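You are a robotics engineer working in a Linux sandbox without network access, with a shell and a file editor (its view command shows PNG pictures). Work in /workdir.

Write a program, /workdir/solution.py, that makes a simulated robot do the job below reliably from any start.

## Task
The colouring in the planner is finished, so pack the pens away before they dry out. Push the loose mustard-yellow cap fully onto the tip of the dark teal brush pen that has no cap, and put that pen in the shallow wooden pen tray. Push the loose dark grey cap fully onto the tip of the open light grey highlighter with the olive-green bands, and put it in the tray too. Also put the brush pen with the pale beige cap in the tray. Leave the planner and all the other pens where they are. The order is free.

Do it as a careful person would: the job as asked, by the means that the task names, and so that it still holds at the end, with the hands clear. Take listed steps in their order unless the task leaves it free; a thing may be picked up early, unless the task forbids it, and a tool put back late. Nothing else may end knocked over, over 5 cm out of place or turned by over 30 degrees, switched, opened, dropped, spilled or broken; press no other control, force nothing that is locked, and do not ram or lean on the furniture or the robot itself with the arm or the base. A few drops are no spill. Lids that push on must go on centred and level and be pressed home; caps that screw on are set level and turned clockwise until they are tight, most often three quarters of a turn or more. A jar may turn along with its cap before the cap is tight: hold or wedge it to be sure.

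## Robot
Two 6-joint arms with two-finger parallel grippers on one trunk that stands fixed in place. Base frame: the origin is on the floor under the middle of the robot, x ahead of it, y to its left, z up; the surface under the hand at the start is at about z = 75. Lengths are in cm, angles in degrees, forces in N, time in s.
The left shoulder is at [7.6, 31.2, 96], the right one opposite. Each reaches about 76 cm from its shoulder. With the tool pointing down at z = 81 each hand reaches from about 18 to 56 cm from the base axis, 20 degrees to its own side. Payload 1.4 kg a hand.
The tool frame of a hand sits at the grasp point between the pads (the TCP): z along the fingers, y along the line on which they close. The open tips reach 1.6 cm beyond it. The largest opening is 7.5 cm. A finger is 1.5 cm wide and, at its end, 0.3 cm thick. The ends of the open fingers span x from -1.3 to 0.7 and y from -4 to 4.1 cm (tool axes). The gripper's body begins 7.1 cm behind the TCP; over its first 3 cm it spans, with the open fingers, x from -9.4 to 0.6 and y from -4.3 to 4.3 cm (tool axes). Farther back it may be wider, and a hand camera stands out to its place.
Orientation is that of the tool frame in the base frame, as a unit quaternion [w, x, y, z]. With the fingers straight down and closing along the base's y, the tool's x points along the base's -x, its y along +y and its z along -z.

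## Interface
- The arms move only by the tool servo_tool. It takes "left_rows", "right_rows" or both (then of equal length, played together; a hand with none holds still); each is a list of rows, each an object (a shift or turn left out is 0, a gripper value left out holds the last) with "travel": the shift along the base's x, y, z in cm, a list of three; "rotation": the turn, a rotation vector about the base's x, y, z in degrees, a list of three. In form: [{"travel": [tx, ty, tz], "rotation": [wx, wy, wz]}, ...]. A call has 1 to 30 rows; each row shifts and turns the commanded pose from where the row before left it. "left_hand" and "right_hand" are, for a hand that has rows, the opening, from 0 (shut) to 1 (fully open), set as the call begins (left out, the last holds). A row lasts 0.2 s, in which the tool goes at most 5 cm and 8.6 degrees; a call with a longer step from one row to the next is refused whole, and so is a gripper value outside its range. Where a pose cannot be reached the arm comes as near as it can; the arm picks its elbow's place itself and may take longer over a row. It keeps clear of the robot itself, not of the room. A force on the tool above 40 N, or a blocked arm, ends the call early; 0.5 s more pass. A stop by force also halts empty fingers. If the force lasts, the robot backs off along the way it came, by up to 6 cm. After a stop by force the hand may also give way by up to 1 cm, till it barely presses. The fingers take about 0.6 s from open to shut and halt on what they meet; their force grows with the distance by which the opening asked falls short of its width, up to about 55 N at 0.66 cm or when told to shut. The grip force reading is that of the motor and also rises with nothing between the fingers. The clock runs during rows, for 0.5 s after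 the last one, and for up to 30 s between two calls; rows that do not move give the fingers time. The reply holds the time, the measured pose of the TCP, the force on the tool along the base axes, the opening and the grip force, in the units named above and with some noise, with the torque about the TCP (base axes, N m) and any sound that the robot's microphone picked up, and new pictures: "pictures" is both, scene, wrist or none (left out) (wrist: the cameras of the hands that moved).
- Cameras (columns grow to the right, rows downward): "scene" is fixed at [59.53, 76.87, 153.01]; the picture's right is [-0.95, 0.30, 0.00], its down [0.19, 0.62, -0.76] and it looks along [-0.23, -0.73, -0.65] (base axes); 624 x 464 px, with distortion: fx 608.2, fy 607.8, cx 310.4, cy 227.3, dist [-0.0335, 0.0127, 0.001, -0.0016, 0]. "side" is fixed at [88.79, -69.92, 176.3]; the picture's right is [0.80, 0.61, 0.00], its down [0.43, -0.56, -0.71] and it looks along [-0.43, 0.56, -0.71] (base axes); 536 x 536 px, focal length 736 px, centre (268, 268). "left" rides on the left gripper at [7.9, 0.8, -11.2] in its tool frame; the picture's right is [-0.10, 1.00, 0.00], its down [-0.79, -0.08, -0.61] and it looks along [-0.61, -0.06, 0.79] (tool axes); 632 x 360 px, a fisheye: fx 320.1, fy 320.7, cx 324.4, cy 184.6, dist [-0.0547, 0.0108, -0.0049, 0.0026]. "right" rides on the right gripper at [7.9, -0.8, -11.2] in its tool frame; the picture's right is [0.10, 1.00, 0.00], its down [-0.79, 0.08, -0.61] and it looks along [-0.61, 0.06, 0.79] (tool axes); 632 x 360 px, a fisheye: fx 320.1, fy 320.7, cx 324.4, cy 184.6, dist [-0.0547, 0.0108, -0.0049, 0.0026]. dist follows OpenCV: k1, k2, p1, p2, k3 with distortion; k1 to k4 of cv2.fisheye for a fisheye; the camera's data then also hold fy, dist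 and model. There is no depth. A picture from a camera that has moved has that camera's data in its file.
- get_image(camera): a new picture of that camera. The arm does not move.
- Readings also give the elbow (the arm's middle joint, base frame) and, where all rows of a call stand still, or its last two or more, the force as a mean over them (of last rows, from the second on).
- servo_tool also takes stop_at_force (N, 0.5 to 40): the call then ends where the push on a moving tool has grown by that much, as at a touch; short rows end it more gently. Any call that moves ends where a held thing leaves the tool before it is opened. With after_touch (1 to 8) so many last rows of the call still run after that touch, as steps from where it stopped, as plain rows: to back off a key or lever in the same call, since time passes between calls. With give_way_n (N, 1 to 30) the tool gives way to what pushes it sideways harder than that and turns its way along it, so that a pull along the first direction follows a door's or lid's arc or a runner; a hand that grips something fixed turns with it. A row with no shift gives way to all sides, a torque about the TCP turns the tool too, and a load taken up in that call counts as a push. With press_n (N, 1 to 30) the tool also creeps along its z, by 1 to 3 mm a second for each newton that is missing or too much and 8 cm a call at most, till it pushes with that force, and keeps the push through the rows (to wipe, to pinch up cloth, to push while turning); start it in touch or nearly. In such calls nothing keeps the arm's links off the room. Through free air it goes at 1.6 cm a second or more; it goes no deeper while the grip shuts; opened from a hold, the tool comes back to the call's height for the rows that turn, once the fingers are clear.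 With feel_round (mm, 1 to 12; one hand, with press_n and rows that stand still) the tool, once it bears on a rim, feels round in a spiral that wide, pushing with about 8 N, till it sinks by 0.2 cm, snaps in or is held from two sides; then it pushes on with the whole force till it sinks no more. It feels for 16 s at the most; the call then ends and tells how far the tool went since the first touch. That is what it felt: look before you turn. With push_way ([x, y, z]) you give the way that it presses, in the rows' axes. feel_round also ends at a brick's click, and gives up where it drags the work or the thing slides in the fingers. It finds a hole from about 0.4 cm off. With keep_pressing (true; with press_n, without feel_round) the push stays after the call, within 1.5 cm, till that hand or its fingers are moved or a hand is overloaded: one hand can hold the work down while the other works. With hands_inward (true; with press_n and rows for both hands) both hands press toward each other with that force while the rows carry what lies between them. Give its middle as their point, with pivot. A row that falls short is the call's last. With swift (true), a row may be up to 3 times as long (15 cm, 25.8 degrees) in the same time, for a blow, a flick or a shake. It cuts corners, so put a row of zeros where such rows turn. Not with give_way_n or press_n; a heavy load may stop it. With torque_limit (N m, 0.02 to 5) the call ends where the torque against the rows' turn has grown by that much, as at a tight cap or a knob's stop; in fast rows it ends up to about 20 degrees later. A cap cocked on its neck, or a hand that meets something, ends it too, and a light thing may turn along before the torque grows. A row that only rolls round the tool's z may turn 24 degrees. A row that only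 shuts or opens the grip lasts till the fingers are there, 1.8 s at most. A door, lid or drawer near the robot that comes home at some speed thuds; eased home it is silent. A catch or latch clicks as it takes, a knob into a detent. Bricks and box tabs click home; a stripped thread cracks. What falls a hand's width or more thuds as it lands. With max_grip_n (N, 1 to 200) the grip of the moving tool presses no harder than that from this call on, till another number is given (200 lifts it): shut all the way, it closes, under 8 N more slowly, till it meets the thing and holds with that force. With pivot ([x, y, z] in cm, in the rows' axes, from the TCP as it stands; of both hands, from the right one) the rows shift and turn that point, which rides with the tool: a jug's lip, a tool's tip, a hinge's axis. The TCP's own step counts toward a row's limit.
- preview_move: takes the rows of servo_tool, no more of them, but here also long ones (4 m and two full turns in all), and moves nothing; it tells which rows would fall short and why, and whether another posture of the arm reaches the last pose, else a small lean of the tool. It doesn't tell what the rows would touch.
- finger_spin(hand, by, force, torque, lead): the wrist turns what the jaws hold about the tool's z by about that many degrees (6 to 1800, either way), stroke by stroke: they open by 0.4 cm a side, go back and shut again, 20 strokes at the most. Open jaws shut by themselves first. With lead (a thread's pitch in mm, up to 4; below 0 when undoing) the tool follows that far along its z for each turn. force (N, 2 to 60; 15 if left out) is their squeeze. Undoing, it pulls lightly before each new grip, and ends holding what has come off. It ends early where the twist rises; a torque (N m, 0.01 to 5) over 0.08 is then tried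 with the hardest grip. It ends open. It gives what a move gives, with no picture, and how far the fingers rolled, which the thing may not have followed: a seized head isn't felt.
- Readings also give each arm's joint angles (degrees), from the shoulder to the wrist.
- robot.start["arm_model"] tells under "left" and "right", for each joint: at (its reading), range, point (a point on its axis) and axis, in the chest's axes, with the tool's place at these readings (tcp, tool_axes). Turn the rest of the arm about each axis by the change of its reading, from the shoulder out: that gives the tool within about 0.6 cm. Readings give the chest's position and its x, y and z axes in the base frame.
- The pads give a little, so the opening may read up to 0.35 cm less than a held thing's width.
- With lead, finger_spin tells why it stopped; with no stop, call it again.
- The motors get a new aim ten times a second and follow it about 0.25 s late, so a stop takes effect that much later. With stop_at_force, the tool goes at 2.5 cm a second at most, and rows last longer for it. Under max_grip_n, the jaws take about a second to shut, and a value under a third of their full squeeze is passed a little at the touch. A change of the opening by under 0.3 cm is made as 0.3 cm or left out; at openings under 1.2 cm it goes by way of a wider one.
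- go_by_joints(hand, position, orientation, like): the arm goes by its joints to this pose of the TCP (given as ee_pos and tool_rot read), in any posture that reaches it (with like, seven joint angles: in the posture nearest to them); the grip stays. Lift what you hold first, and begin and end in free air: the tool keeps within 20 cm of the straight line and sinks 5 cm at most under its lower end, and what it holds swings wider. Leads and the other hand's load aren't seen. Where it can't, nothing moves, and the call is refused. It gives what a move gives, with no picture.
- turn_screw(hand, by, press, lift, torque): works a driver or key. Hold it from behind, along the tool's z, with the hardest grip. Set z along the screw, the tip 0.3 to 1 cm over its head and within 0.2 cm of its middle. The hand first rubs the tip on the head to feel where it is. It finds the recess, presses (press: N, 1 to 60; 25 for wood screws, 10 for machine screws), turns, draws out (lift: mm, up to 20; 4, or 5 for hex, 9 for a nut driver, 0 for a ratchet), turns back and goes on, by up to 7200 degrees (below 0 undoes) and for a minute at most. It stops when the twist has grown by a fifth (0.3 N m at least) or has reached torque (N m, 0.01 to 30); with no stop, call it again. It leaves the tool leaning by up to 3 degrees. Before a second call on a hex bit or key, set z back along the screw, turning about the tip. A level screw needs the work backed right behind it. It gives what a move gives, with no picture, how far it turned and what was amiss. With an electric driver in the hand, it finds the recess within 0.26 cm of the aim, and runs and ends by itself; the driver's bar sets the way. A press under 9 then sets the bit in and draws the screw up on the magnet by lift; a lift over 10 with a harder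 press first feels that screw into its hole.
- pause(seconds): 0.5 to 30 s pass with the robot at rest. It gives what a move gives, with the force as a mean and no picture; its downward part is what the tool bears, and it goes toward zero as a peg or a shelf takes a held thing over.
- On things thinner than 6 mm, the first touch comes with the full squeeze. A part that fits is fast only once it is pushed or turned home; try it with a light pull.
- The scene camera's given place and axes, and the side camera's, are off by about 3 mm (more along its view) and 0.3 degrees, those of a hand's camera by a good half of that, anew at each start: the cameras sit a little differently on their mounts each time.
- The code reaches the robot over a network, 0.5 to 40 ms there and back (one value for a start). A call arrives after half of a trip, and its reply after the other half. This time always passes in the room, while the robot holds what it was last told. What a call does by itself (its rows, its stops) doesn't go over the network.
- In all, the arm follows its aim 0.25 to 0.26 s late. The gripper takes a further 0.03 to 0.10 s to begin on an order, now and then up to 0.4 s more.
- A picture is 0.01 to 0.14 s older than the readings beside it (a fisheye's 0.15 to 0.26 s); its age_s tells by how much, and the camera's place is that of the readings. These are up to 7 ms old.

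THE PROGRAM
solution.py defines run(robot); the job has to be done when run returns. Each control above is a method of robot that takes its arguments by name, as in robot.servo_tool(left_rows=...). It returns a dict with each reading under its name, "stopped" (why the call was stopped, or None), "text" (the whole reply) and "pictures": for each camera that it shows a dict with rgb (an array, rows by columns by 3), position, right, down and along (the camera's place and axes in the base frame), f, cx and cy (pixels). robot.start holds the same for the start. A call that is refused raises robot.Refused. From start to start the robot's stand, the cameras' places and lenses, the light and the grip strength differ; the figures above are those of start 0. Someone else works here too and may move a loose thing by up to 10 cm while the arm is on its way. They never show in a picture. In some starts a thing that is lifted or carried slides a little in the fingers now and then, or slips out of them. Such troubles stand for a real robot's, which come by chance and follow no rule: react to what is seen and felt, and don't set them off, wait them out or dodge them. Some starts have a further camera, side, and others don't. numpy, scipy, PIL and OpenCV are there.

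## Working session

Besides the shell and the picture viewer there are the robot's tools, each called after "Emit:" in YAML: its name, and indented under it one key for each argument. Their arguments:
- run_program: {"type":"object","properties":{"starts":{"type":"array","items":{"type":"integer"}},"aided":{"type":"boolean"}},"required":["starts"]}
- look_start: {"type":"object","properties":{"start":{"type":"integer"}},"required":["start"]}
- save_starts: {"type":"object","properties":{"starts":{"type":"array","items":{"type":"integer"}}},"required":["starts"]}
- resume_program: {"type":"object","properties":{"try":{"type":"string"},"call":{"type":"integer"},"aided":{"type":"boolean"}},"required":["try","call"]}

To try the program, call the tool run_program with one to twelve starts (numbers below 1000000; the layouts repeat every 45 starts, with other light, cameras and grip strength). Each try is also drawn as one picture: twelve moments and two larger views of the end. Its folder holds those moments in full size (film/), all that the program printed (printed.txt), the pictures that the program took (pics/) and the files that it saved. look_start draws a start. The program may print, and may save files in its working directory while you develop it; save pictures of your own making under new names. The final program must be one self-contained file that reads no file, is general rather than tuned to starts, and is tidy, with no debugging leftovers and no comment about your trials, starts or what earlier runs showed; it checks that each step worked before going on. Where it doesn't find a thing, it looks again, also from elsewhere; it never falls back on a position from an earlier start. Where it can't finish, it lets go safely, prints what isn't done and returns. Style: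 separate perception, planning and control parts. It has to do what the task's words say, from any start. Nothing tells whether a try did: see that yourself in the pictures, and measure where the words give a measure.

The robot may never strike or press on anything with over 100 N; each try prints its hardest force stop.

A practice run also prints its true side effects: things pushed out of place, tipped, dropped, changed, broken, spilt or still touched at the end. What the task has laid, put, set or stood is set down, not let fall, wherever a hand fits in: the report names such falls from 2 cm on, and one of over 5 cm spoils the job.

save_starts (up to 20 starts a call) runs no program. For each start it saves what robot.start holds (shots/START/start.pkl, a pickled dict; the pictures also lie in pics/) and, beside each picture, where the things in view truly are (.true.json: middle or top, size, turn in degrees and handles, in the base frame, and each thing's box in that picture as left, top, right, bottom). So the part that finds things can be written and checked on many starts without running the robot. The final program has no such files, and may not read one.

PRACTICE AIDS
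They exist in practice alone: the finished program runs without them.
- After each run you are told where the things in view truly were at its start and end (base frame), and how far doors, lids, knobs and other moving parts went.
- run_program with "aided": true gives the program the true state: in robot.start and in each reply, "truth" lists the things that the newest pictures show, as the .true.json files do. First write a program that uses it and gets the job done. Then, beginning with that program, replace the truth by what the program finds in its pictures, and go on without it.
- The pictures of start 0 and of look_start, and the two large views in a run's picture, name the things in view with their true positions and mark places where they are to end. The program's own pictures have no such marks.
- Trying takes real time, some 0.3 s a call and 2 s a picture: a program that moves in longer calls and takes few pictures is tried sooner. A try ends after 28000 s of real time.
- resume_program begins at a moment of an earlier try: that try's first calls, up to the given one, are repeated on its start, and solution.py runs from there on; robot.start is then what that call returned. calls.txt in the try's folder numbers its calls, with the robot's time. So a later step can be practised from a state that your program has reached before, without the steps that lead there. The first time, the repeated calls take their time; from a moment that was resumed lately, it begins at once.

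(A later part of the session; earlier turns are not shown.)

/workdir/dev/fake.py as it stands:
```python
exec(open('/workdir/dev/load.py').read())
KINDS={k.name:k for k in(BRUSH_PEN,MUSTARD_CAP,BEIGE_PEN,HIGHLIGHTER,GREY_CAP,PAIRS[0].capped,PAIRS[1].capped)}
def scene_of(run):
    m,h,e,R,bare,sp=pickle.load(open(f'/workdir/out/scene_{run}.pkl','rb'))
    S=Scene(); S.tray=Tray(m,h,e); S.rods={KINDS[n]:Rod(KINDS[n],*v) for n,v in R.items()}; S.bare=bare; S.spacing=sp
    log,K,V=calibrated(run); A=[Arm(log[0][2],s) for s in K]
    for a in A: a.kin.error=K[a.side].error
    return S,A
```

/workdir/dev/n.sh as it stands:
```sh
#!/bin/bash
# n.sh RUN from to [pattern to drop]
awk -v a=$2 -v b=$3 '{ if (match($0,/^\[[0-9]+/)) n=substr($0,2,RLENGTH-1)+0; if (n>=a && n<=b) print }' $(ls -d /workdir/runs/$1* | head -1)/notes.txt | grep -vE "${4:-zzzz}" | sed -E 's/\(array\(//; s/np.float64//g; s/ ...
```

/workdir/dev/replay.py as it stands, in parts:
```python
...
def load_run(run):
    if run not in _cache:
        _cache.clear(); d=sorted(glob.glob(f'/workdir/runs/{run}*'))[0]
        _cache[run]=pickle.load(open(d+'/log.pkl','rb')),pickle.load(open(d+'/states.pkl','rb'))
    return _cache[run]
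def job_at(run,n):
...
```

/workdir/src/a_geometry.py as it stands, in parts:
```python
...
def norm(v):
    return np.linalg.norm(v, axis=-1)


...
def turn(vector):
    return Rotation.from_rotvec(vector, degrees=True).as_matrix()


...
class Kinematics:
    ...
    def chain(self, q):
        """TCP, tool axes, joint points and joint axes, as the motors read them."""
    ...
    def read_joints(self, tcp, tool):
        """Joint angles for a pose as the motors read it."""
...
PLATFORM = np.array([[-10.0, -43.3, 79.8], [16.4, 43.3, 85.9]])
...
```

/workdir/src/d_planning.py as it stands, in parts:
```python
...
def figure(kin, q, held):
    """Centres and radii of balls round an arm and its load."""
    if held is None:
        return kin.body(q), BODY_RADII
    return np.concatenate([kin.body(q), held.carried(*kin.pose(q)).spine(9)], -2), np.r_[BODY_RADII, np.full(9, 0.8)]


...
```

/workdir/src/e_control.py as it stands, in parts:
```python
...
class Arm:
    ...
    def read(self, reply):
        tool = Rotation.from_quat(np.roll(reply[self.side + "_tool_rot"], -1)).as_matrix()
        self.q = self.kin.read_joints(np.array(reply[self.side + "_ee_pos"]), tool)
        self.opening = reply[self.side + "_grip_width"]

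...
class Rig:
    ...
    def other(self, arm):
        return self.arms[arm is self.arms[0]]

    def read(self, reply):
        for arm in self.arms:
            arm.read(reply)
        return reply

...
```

```bash
cd /workdir; W=230 dev/n.sh 022_start24 150 460 'glide| face| to |press|SIGHT' | cut -c1-230 | grep -v "^ *\(beige\|capped high\)" | head -120
```

```text
[151 t349] land 0.11
[155 t355] spot open brush pen mid [41.63 21.98 75.5 ] hd 79.4 rise -0.0 sure 1.00 moved [-0.37 -0.02 -0. ] T [41.5, 21.8, 75.5]), -10.0, 90)
[155 t355] TAKE mustard cap right back 4.0 way [1. 0. 0.]
[158 t371] spot mustard cap mid [32.24 13.8 75.61] hd -18.7 rise 0.0 sure 1.00 moved [ 0.2 -0.03 -0. ] T [32. , 13.7, 75.6]), -109.0, 91)
[160 t374] spot mustard cap mid [32.24 13.83 75.61] hd -18.7 rise 0.0 sure 1.00 moved [-0.01 0.02 -0. ] T [32. , 13.7, 75.6]), -109.0, 91)
[163 t381] land 0.06
[166 t386] load mustard cap mid [32.26 13.91 79.56] hd -18.8 rise 0.2 sup 1.00 [2.2] 3 back 4.00>4.02 T [32.1, 13.8, 79.4]), -109.0, 90)
[166 t386] width 1.17
[166 t386] TAKE open brush pen left back 4.9 way [1. 0. 0.]
[170 t400] spot open brush pen mid [41.56 21.58 75.5 ] hd 79.3 rise -0.0 sure 1.00 moved [-0.07 -0.4 0. ] T [41.5, 21.8, 75.5]), -10.0, 90)
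[172 t403] spot open brush pen mid [41.61 21.68 75.5 ] hd 79.5 rise -0.0 sure 1.00 moved [ 0.05 0.1 -0. ] T [41.5, 21.8, 75.5]), -10.0, 90)
[174 t408] land 0.11
[177 t413] load open brush pen mid [41.59 21.71 80.15] hd 79.3 rise -0.0 sup 1.00 [2.6] 1 back 4.90>4.87 T [41.5, 21.8, 80. ]), -10.0, 90)
[177 t413] width 0.9
[177 t413] MEET left [31. -9. 82.] 150.0 0.0 [60. 10.]
[180 t430] MSG stopped in row 27 (right hand): the held thing left the tool; the commanded pose is now the measured one None ['stopped in row 27 (right hand): the held thing left the tool; the commanded pose is now the measured on
[180 t430] TROUBLE a move was cut short: stopped in row 27 (right hand): the held thing left the tool; the commanded pose is now the measured one
[196 t474] survey Tray(middle=array([33. , -4.8]), heading=(-0.03456501214336294), edge=(-2.300000000000035)) [] 
 mustard cap mid [ 30.16 -27.78 75.61] hd -76.7 rise -0.0 
[196 t474] TAKE mustard cap right back 4.0 way [1. 0. 0.]
[199 t484] spot mustard cap mid [ 30.22 -27.74 75.61] hd -76.4 rise -0.0 sure 1.00 moved [ 0.06 0.05 -0. ] T [ 30.2, -27.9, 75.6]), -165.0, 91)
[202 t488] spot mustard cap mid [ 30.22 -27.79 75.61] hd -76.5 rise 0.0 sure 1.00 moved [ 0.01 -0.05 -0. ] T [ 30.2, -27.9, 75.6]), -165.0, 91)
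[204 t493] land -0.01
[207 t498] load mustard cap mid [ 30.39 -27.81 79.87] hd -76.0 rise 0.3 sup 1.00 [2.2] 3 back 4.00>4.03 T [ 30.4, -28. , 79.9]), -165.0, 90)
[207 t498] width 1.17
[208 t505] MEET left [28. 12. 82.] 30.0 0.0 [-10. -60.]
[211 t519] MSG None None ["left hand out of reach, approached as far as the arm can: row 8 (row 8: the arm would meet the robot's body; short by 1.3 cm and 0.0 degrees)"]
[211 t519] TROUBLE a move was cut short: out of reach
[211 t519] survey Tray(middle=array([33. , -4.8]), heading=(-0.03456501214336294), edge=(-2.300000000000035)) [] 
[211 t519] MEET left [28. 12. 82.] 30.0 0.0 [-10. -60.]
[212 t525] MSG None None ["left hand out of reach, approached as far as the arm can: row 7 (row 7: the arm would meet the robot's body; short by 1.4 cm and 0.0 degrees)"]
[212 t525] TROUBLE a move was cut short: out of reach
[212 t525] survey Tray(middle=array([33. , -4.8]), heading=(-0.03456501214336294), edge=(-2.300000000000035)) [] 
[212 t525] PUT left open brush pen mid [38. 22. 75.5] hd 180.0 rise 0.0
[216 t540] load open brush pen mid [38.07 22.26 79.89] hd -179.5 rise -0.2 sup 1.00 [2.4] 1 back 4.87>4.69 T [37.5, 22.2, 79.4]), 87.0, 83)
[219 t545] load open brush pen mid [38.03 22.05 77.63] hd -179.6 rise -0.0 sup 1.00 [2.4] 1 back 4.69>4.66 T [37.4, 21.8, 77.1]), 86.0, 83)
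[221 t550] land 0.12
[225 t557] spot open brush pen mid [37.79 22.08 75.5 ] hd 180.0 rise 0.0 sure 1.00 moved [-0.21 0.08 -0. ] T [37.4, 21.9, 75.5]), 90.0, 90)
[225 t557] TAKE open brush pen left back 4.9 way [0.98 0. 0.21]
[227 t560] spot open brush pen mid [37.66 22.07 75.5 ] hd -180.0 rise 0.0 sure 1.00 moved [-0.13 -0.01 0. ] T [37.4, 21.9, 75.5]), 90.0, 90)
[229 t563] spot open brush pen mid [37.68 22.05 75.5 ] hd 179.9 rise 0.0 sure 1.00 moved [ 0.02 -0.03 -0. ] T [37.4, 21.9, 75.5]), 90.0, 90)
[231 t568] land 0.12
[234 t573] load open brush pen mid [37.66 22.18 79.88] hd 179.8 rise 0.4 sup 1.00 [2.8] 1 back 4.94>4.95 T [37.4, 22. , 79.8]), 90.0, 90)
[234 t573] width 0.9
[234 t573] MEET left [28. 12. 82.] 15.0 -0.26 [-10. -50.]
[236 t584] TROUBLE the left hand fell short
[236 t584] survey Tray(middle=array([33. , -4.8]), heading=(-0.03456501214336294), edge=(-2.300000000000035)) [] 
[236 t584] MEET left [28. 12. 82.] 15.0 -0.26 [-10. -50.]
[241 t600] load open brush pen mid [19.52 9.7 84.04] hd 14.6 rise -15.1 sup 1.00 [2.8] 1 back 4.95>4.95 T [19.8, 9.6, 84.4]), -57.0, 114)
[241 t600] load mustard cap mid [32.46 13.12 80.98] hd -165.9 rise 15.4 sup 1.00 [2.4] 3 back 4.03>4.23 T [32.3, 12.9, 80.9]), 106.0, 104)
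[243 t602] load open brush pen mid [19.52 9.72 84.02] hd 14.4 rise -15.1 sup 1.00 [2.8] 1 back 4.95>4.95 T [19.8, 9.6, 84.4]), -57.0, 114)
[243 t602] load mustard cap mid [31.48 12.7 80.47] hd -165.5 rise 15.2 sup 1.00 [2.4] 3 back 4.23>4.20 T [31.3, 12.5, 80.4]), 108.0, 103)
[246 t607] load open brush pen mid [19.32 9.59 83.41] hd 14.4 rise -15.1 sup 1.00 [2.8] 1 back 4.95>4.89 T [19.8, 9.6, 84.4]), -57.0, 114)
[246 t607] load mustard cap mid [30.6 12.42 80.25] hd -165.6 rise 15.2 sup 1.00 [2.2] 2 back 4.20>4.13 T [30.3, 12.2, 80.2]), 108.0, 103)
[258 t628] THREADED True gap -3.34 miss 0.08 skew 0.8
[261 t632] MSG None snap ['heard: snap']
[265 t638] SEATED True
[267 t642] CAPPED
[267 t642] PUT left capped brush pen mid [32.99 -9.22 76. ] hd 180.0 rise -0.0
[272 t658] load capped brush pen mid [32.75 -9.09 80.3 ] hd 179.5 rise 0.0 sup 1.00 [4.4] 2 back 5.99>6.18 T [33.1, -9.2, 80.8]), 96.0, 101)
[275 t663] load capped brush pen mid [32.84 -9.24 78.26] hd 180.0 rise 0.3 sup 0.98 [4.4] 1 back 6.18>6.38 T [33.5, -9.2, 78.7]), 97.0, 101)
[280 t672] tucked capped brush pen mid [32.54 -9.22 76. ] hd 180.0 rise -0.0
[281 t676] land 1.05
[297 t715] survey Tray(middle=array([32.99, -4.8 ]), heading=(-0.14273716062821595), edge=(-2.300000000000035)) [] 
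[297 t715] PUT left capped brush pen mid [32.98 -9.21 76. ] hd 179.9 rise -0.0
[300 t728] load capped brush pen mid [33.14 -9. 80.26] hd -179.8 rise 0.1 sup 1.00 [4.4] 2 back 6.38>6.25 T [33.7, -9. , 80.7]), 97.0, 101)
[302 t732] load capped brush pen mid [33.01 -9.32 78.26] hd 179.5 rise -0.2 sup 1.00 [4.4] 2 back 6.25>6.23 T [33.5, -9.3, 78.7]), 96.0, 101)
[306 t740] tucked capped brush pen mid [32.53 -9.21 76. ] hd 179.9 rise -0.0
[307 t743] land 1.07
[323 t783] survey Tray(middle=array([32.99, -4.8 ]), heading=(-0.5692165217284271), edge=(-2.300000000000035)) [] 
[323 t783] PUT left capped brush pen mid [32.95 -9.22 76. ] hd 179.4 rise -0.0
[326 t795] load capped brush pen mid [32.77 -9.09 80.3 ] hd 179.8 rise 0.0 sup 0.98 [4.4] 1 back 6.23>6.38 T [33.5, -9.1, 80.8]), 97.0, 101)
[329 t800] load capped brush pen mid [33.12 -9.24 78.25] hd 179.3 rise -0.0 sup 1.00 [4.4] 2 back 6.38>6.25 T [33.6, -9.2, 78.7]), 96.0, 101)
[334 t810] tucked capped brush pen mid [32.5 -9.21 76. ] hd 179.4 rise -0.0
[335 t813] land 1.05
[352 t857] survey Tray(middle=array([32.97, -4.7 ]), heading=(-0.36500549341135635), edge=(-2.300000000000035)) [] 
[352 t857] PUT left capped brush pen mid [32.94 -9.12 76. ] hd 179.6 rise -0.0
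[355 t869] load capped brush pen mid [32.85 -9.02 80.23] hd 180.0 rise 0.3 sup 0.98 [4.4] 1 back 6.25>6.37 T [33.6, -9. , 80.7]), 97.0, 100)
[358 t875] load capped brush pen mid [33.07 -9.14 78.19] hd 179.5 rise -0.0 sup 1.00 [4.4] 2 back 6.37>6.24 T [33.6, -9.1, 78.6]), 96.0, 101)
[362 t883] tucked capped brush pen mid [32.49 -9.12 76. ] hd 179.6 rise -0.0
[363 t886] land 1.01
[379 t926] survey Tray(middle=array([32.93, -4.8 ]), heading=(-0.47333037198200967), edge=(-2.300000000000035)) [] 
[379 t926] PUT left capped brush pen mid [32.89 -9.21 76. ] hd 179.5 rise -0.0
[382 t939] load capped brush pen mid [32.74 -9.03 80.21] hd 179.8 rise 0.2 sup 0.98 [4.4] 1 back 6.24>6.38 T [33.4, -9. , 80.7]), 96.0, 100)
[384 t943] load capped brush pen mid [33.04 -9.24 78.32] hd 179.2 rise -0.4 sup 1.00 [4.4] 2 back 6.38>6.23 T [33.6, -9.2, 78.8]), 96.0, 101)
[388 t951] tucked capped brush pen mid [32.44 -9.21 76. ] hd 179.5 rise -0.0
[389 t954] land 1.08
[406 t995] survey Tray(middle=array([32.91, -4.8 ]), heading=(-0.4150208885112874), edge=(-2.300000000000035)) [] 
[406 t995] PUT left capped brush pen mid [32.87 -9.22 76. ] hd 179.6 rise -0.0
[409 t1008] load capped brush pen mid [33. -9.03 80.98] hd 179.3 rise -1.3 sup 1.00 [4.4] 2 back 6.23>6.21 T [33.5, -9. , 81.5]), 96.0, 102)
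[412 t1013] load capped brush pen mid [32.67 -9.03 78.22] hd 179.6 rise 0.1 sup 1.00 [4.4] 2 back 6.21>6.26 T [33.2, -9. , 78.6]), 96.0, 100)
[416 t1021] tucked capped brush pen mid [32.42 -9.22 76. ] hd 179.6 rise -0.0
[417 t1024] land 1.04
[433 t1064] survey Tray(middle=array([32.98, -4.8 ]), heading=(-0.22531947118863224), edge=(-2.300000000000035)) [] 
[433 t1064] PUT left capped brush pen mid [36. 38. 75.5] hd -100.0 rise 0.0
[436 t1076] load capped brush pen mid [35.7 38.35 80.26] hd -99.8 rise -1.0 sup 1.00 [4.4] 2 back 6.26>6.17 T [35.5, 38.8, 80.8]), 178.0, 101)
[438 t1079] load capped brush pen mid [36.04 38.1 77.67] hd -100.2 rise 0.1 sup 1.00 [4.4] 2 back 6.17>6.16 T [35.9, 38.5, 78.2]), 176.0, 100)
[440 t1084] land 0.74
[457 t1126] survey Tray(middle=array([32.96, -4.8 ]), heading=(-0.41502975296864597), edge=(-2.300000000000035)) [] 
[457 t1126] PUT left capped brush pen mid [34. 38. 75.5] hd -100.0 rise 0.0
[460 t1137] load capped brush pen mid [34.09 38.29 80.31] hd -100.4 rise -1.4 sup 1.00 [4.4] 2 back 6.16>6.18 T [34. , 38.7, 80.8]), 176.0, 101)
```

```bash
cd /workdir; grep -n -B6 -A3 TROUBLE runs/022_start26/notes.txt | cut -c1-330
```

```text
155-[169 t387]    glide right [-0.13 -0.11 -0.87]
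156-[170 t387]  spot mustard cap mid [36.21 17.83 75.61] hd -20.4 rise 0.0 sure 1.00 moved [ 0.15 -0.09 -0.  ] T (array([36.2, 17.5, 75.6]), -110.0, 91)
157-[171 t389]    glide right [-0.05  0.02 -0.07]
158-[172 t392]    glide right [0.01 0.17 0.95]
159-[172 t392]   land 0.45
160-[173 t393] MSG stopped in row 1 (right hand): the force on the tool passed its limit at 40 N (the readings are from after the stop); the commanded pose is now the measured one None ['stops so far: 1, the hardest at 40 N', 'stopped in row 1 (right hand): the force on the tool passed its limit at 40 N (the readings are from af
161:[173 t393] TROUBLE a move was cut short: stopped in row 1 (right hand): the force on the tool passed its limit at 40 N (the readings are from after the stop); the commanded pose is now the measured one
162-[174 t395]    glide right [ 0.02 -0.24  0.07]
163-[192 t442] MSG None thud ['heard: thud', 'stops so far: 1, the hardest at 40 N']
164-[205 t471] survey Tray(middle=array([32.94,  0.3 ]), heading=np.float64(-0.044737778597047695), edge=np.float64(-2.300000000000035)) [] 
--
186-[227 t524]    glide left [ 0.05 -0.26 -0.1 ]
187-[228 t524]  load open brush pen mid [46.43 25.37 79.69] hd 79.3 rise 0.1 sup 1.00 [2.8] 1 back 4.94>4.99 T (array([46.4, 25.3, 79.7]), -11.0, 90)
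188-[228 t524]  width 0.9
189-[228 t524] MEET left [31. -9. 82.] 165.0 0.0 [60.  0.]
190-[232 t538]    glide left [-0.22  0.04 -0.33]
191-[234 t546] MSG None None ["right hand out of reach, approached as far as the arm can: row 5 (row 5: the arm would meet the robot's body; short by 0.3 cm and 1.0 degrees)", 'stops so far: 1, the hardest at 40 N']
192:[234 t546] TROUBLE a move was cut short: out of reach
193-[234 t546] survey Tray(middle=array([32.94,  0.3 ]), heading=np.float64(-0.044737778597047695), edge=np.float64(-2.300000000000035)) [] 
194-      beige-capped pen mid [58.34 16.28 75.5 ] hd -23.3 rise -0.0 
195-      capped highlighter mid [33.05 -6.97 76.05] hd 179.2 rise -0.0
196-[235 t547] MSG None None ["right hand out of reach, approached as far as the arm can: row 1 (row 1: the arm would meet the robot's body; short by 0.4 cm and 0.0 degrees)", 'stops so far: 1, the hardest at 40 N']
197:[235 t547] TROUBLE a move was cut short: out of reach
198-[235 t547] survey Tray(middle=array([32.94,  0.3 ]), heading=np.float64(-0.044737778597047695), edge=np.float64(-2.300000000000035)) [] 
199-      beige-capped pen mid [58.34 16.28 75.5 ] hd -23.3 rise -0.0 
200-      capped highlighter mid [33.05 -6.97 76.05] hd 179.2 rise -0.0
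```

```bash
cd /workdir; cat > dev/t53.py <<'EOF'
exec(open('/workdir/dev/replay.py').read())
run=sys.argv[1]; log,_=load_run(run)
for n in range(int(sys.argv[2]),int(sys.argv[3])):
    o=log[n][2]; side=sys.argv[4]
    print(n,{k:(len(v) if isinstance(v,list) else v) for k,v in log[n][1].items()},np.array(o[side+'_ee_pos']),o[side+'_contact_force'],o[side+'_grip_width'],o[side+'_grip_force'],[ (t['centre'],t['yaw'],t['tilt']) for t in o.get('truth',[]) if t['name']==sys.argv[5]])
EOF
python3 dev/t53.py 022_start26 166 177 right 'ochre pen cap'
cat > dev/t54.py <<'EOF'
# model gaps along the commanded rows of a call
exec(open('/workdir/dev/replay.py').read())
for a in sys.argv[1:]:
    run,n,side=a.split(':'); n=int(n); log,_=load_run(run); J,_=job_at(run,n-1); arm=[x for x in J.rig.arms if x.side==side][0]; oth=J.rig.other(arm)
    tcp,tool=arm.kin.chain(arm.q)[:2]; print(a,[l for l in log[n][2]['text'].split('\n') if 'reach' in l][0][:400])
    for i,r in enumerate(log[n][1][side+'_rows']):
        if r: tcp=tcp+r['travel']; tool=turn(r['rotation'])@tool
        q=arm.kin.read_joints(tcp,tool); c,rad=figure(arm.kin,q,arm.held); oc,orad=figure(oth.kin,oth.q,oth.held)
        g=norm(np.maximum(np.maximum(PLATFORM[0]-c,c-PLATFORM[1]),0))-rad; gg=norm(c[:,None]-oc)-rad[:,None]-orad
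        print('  ',i+1,tcp,q.round(),f'plat {g.min():.1f} ball {g.argmin()} at',c[g.argmin()],f'other {gg.min():.1f}',np.unravel_index(gg.argmin(),gg.shape)[0],np.unravel_index(gg.argmin(),gg.shape)[1])
EOF
python3 dev/t54.py 022_start26:234:right 022_start24:211:left 020_start6:61:left
```

```text
166 {'right_rows': 6, 'right_hand': 1.0} [33.65 19.56 82.22] [1.0, 1.1, 2.3] 7.5 0.0 [([36.2, 17.5, 75.6], -110.0, 91)]
167 {'right_rows': 1, 'pictures': 'wrist'} [33.65 19.56 82.21] [1.0, 0.6, 2.7] 7.5 0.0 [([36.2, 17.5, 75.6], -110.0, 91)]
168 {'right_rows': 9, 'right_hand': 0.6666666666666666} [33.28 19.62 79.3 ] [1.0, 1.7, -0.7] 5.0 0.1 [([36.2, 17.5, 75.6], -110.0, 91)]
169 {'right_rows': 6, 'right_hand': 0.6666666666666666} [33.29 19.3  78.83] [-3.0, -3.9, -1.9] 5.0 0.1 [([36.2, 17.5, 75.6], -110.0, 91)]
170 {'right_rows': 1, 'pictures': 'wrist'} [33.29 19.31 78.85] [-0.9, -3.3, -1.2] 5.0 0.1 [([36.2, 17.5, 75.6], -110.0, 91)]
171 {'right_rows': 6, 'right_hand': np.float64(0.4266666666666667)} [33.53 19.36 78.94] [-3.9, -7.4, 0.8] 3.2 0.1 [([36.2, 17.5, 75.6], -110.0, 91)]
172 {'right_rows': 12} [33.58 19.53 77.97] [-1.8, -5.9, 1.9] 3.2 0.3 [([36.2, 17.5, 75.6], -110.0, 91)]
173 {'right_rows': 4, 'right_hand': 0.0} [33.53 19.48 78.23] [4.1, 9.5, -0.5] 1.03 6.9 [([36.5, 17.5, 75.8], -109.0, 90)]
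174 {'right_rows': 10} [33.6  19.17 81.97] [0.8, 2.4, -0.8] 1.08 9.7 [([36.4, 17.3, 79.5], -110.0, 90)]
175 {'right_rows': 30} [ 30.83 -43.13  92.46] [4.6, -1.4, 1.3] 1.07 9.2 [([28.7, -42.1, 91.0], 82.0, 88)]
176 {'right_rows': 3} [ 30.8  -43.13  92.46] [3.2, -0.7, -0.1] 1.07 9.1 [([28.7, -42.1, 91.0], 82.0, 88)]
022_start26:234:right right hand out of reach, approached as far as the arm can: row 5 (row 5: the arm would meet the robot's body; short by 0.3 cm and 1.0 degrees)
   1 [ 27.35 -12.29  84.05] [ 54.   6. 135.  35.  99. -91.] plat 2.8 ball 5 at [ 19.49 -10.31  90.6 ] other 3.4 30 22
   2 [ 26.42 -10.76  83.88] [ 58.   7. 135.  34.  99. -92.] plat 2.1 ball 5 at [18.41 -9.55 90.37] other 2.6 27 22
   3 [25.49 -9.24 83.71] [ 61.   7. 134.  34.  99. -94.] plat 1.6 ball 5 at [17.39 -8.79 90.14] other 1.4 24 22
   4 [24.45 -7.78 83.54] [ 65.   8. 134.  33. 100. -96.] plat 1.2 ball 5 at [16.34 -8.11 89.9 ] other 0.2 22 22
   5 [23.42 -6.32 83.36] [ 68.  10. 133.  33. 100. -98.] plat 1.0 ball 5 at [15.35 -7.43 89.67] other 0.5 22 22
   6 [23.42 -6.31 83.36] [ 68.  10. 133.  33. 100. -98.] plat 1.0 ball 5 at [15.34 -7.42 89.67] other 0.5 22 22
   7 [23.42 -6.31 83.36] [ 68.  10. 133.  33. 100. -98.] plat 1.0 ball 5 at [15.34 -7.42 89.67] other 0.5 22 22
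   8 [23.42 -6.31 83.36] [ 68.  10. 133.  33. 100. -98.] plat 1.0 ball 5 at [15.34 -7.42 89.67] other 0.5 22 22
022_start24:211:left left hand out of reach, approached as far as the arm can: row 8 (row 8: the arm would meet the robot's body; short by 1.3 cm and 0.0 degrees)
   1 [26.55  9.54 83.97] [ 57.   3. 139.  25.  96. -91.] plat -0.8 ball 30 at [15.63  2.21 81.9 ] other 30.2 11 21
   2 [28.25  7.44 83.86] [ 56.   8. 133.  26.  95. -92.] plat 0.1 ball 30 at [17.26  0.2  81.9 ] other 29.0 11 21
   3 [29.95  5.34 83.76] [ 55.  14. 126.  28.  94. -93.] plat 1.7 ball 30 at [18.89 -1.8  81.9 ] other 28.0 11 21
   4 [31.65  3.24 83.66] [ 55.  19. 119.  31.  94. -94.] plat 3.3 ball 30 at [20.53 -3.8  81.9 ] other 27.2 11 21
   5 [30.68  3.15 83.36] [ 55.  19. 119.  32.  92. -95.] plat 2.1 ball 30 at [19.34 -3.63 81.93] other 26.9 11 21
   6 [28.47  5.32 83.27] [ 56.  14. 126.  30.  92. -94.] plat -0.1 ball 30 at [17.05 -1.39 81.96] other 27.7 11 21
   7 [26.26  7.48 83.18] [ 57.   8. 133.  30.  91. -93.] plat -0.8 ball 30 at [14.77  0.85 81.98] other 28.7 11 21
   8 [24.05  9.65 83.08] [ 58.   3. 139.  29.  91. -93.] plat -0.8 ball 28 at [16.35  5.32 82.  ] other 29.9 11 21
   9 [24.06  9.64 83.08] [ 58.   3. 139.  29.  91. -92.] plat -0.8 ball 28 at [16.36  5.31 82.  ] other 29.9 11 21
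   10 [24.06  9.64 83.08] [ 58.   3. 139.  29.  91. -92.] plat -0.8 ball 28 at [16.36  5.31 82.  ] other 29.9 11 21
   11 [24.06  9.64 83.08] [ 58.   3. 139.  29.  91. -92.] plat -0.8 ball 28 at [16.36  5.31 82.  ] other 29.9 11 21
020_start6:61:left left hand out of reach, approached as far as the arm can: row 4 (row 4: the arm would meet the robot's body; short by 0.4 cm and 0.0 degrees)
   1 [23.77  3.76 82.35] [ 60.  28. 107.  56.  83. -91.] plat 3.0 ball 6 at [17.81  1.73 91.55] other 23.4 11 21
   2 [22.58  5.96 82.33] [ 60.  23. 114.  53.  83. -91.] plat 2.5 ball 2 at [21.89  4.48 86.82] other 24.7 11 21
   3 [21.39  8.16 82.32] [ 60.  19. 121.  51.  83. -92.] plat 1.3 ball 2 at [20.7   6.67 86.82] other 26.1 11 21
   4 [20.43  9.93 82.32] [ 60.  15. 126.  50.  83. -92.] plat 0.4 ball 2 at [19.74  8.43 86.82] other 27.3 11 21
   5 [20.43  9.93 82.32] [ 60.  15. 126.  50.  83. -92.] plat 0.4 ball 2 at [19.74  8.43 86.82] other 27.3 11 21
   6 [20.43  9.93 82.32] [ 60.  15. 126.  50.  83. -92.] plat 0.4 ball 2 at [19.74  8.43 86.82] other 27.3 11 21
```

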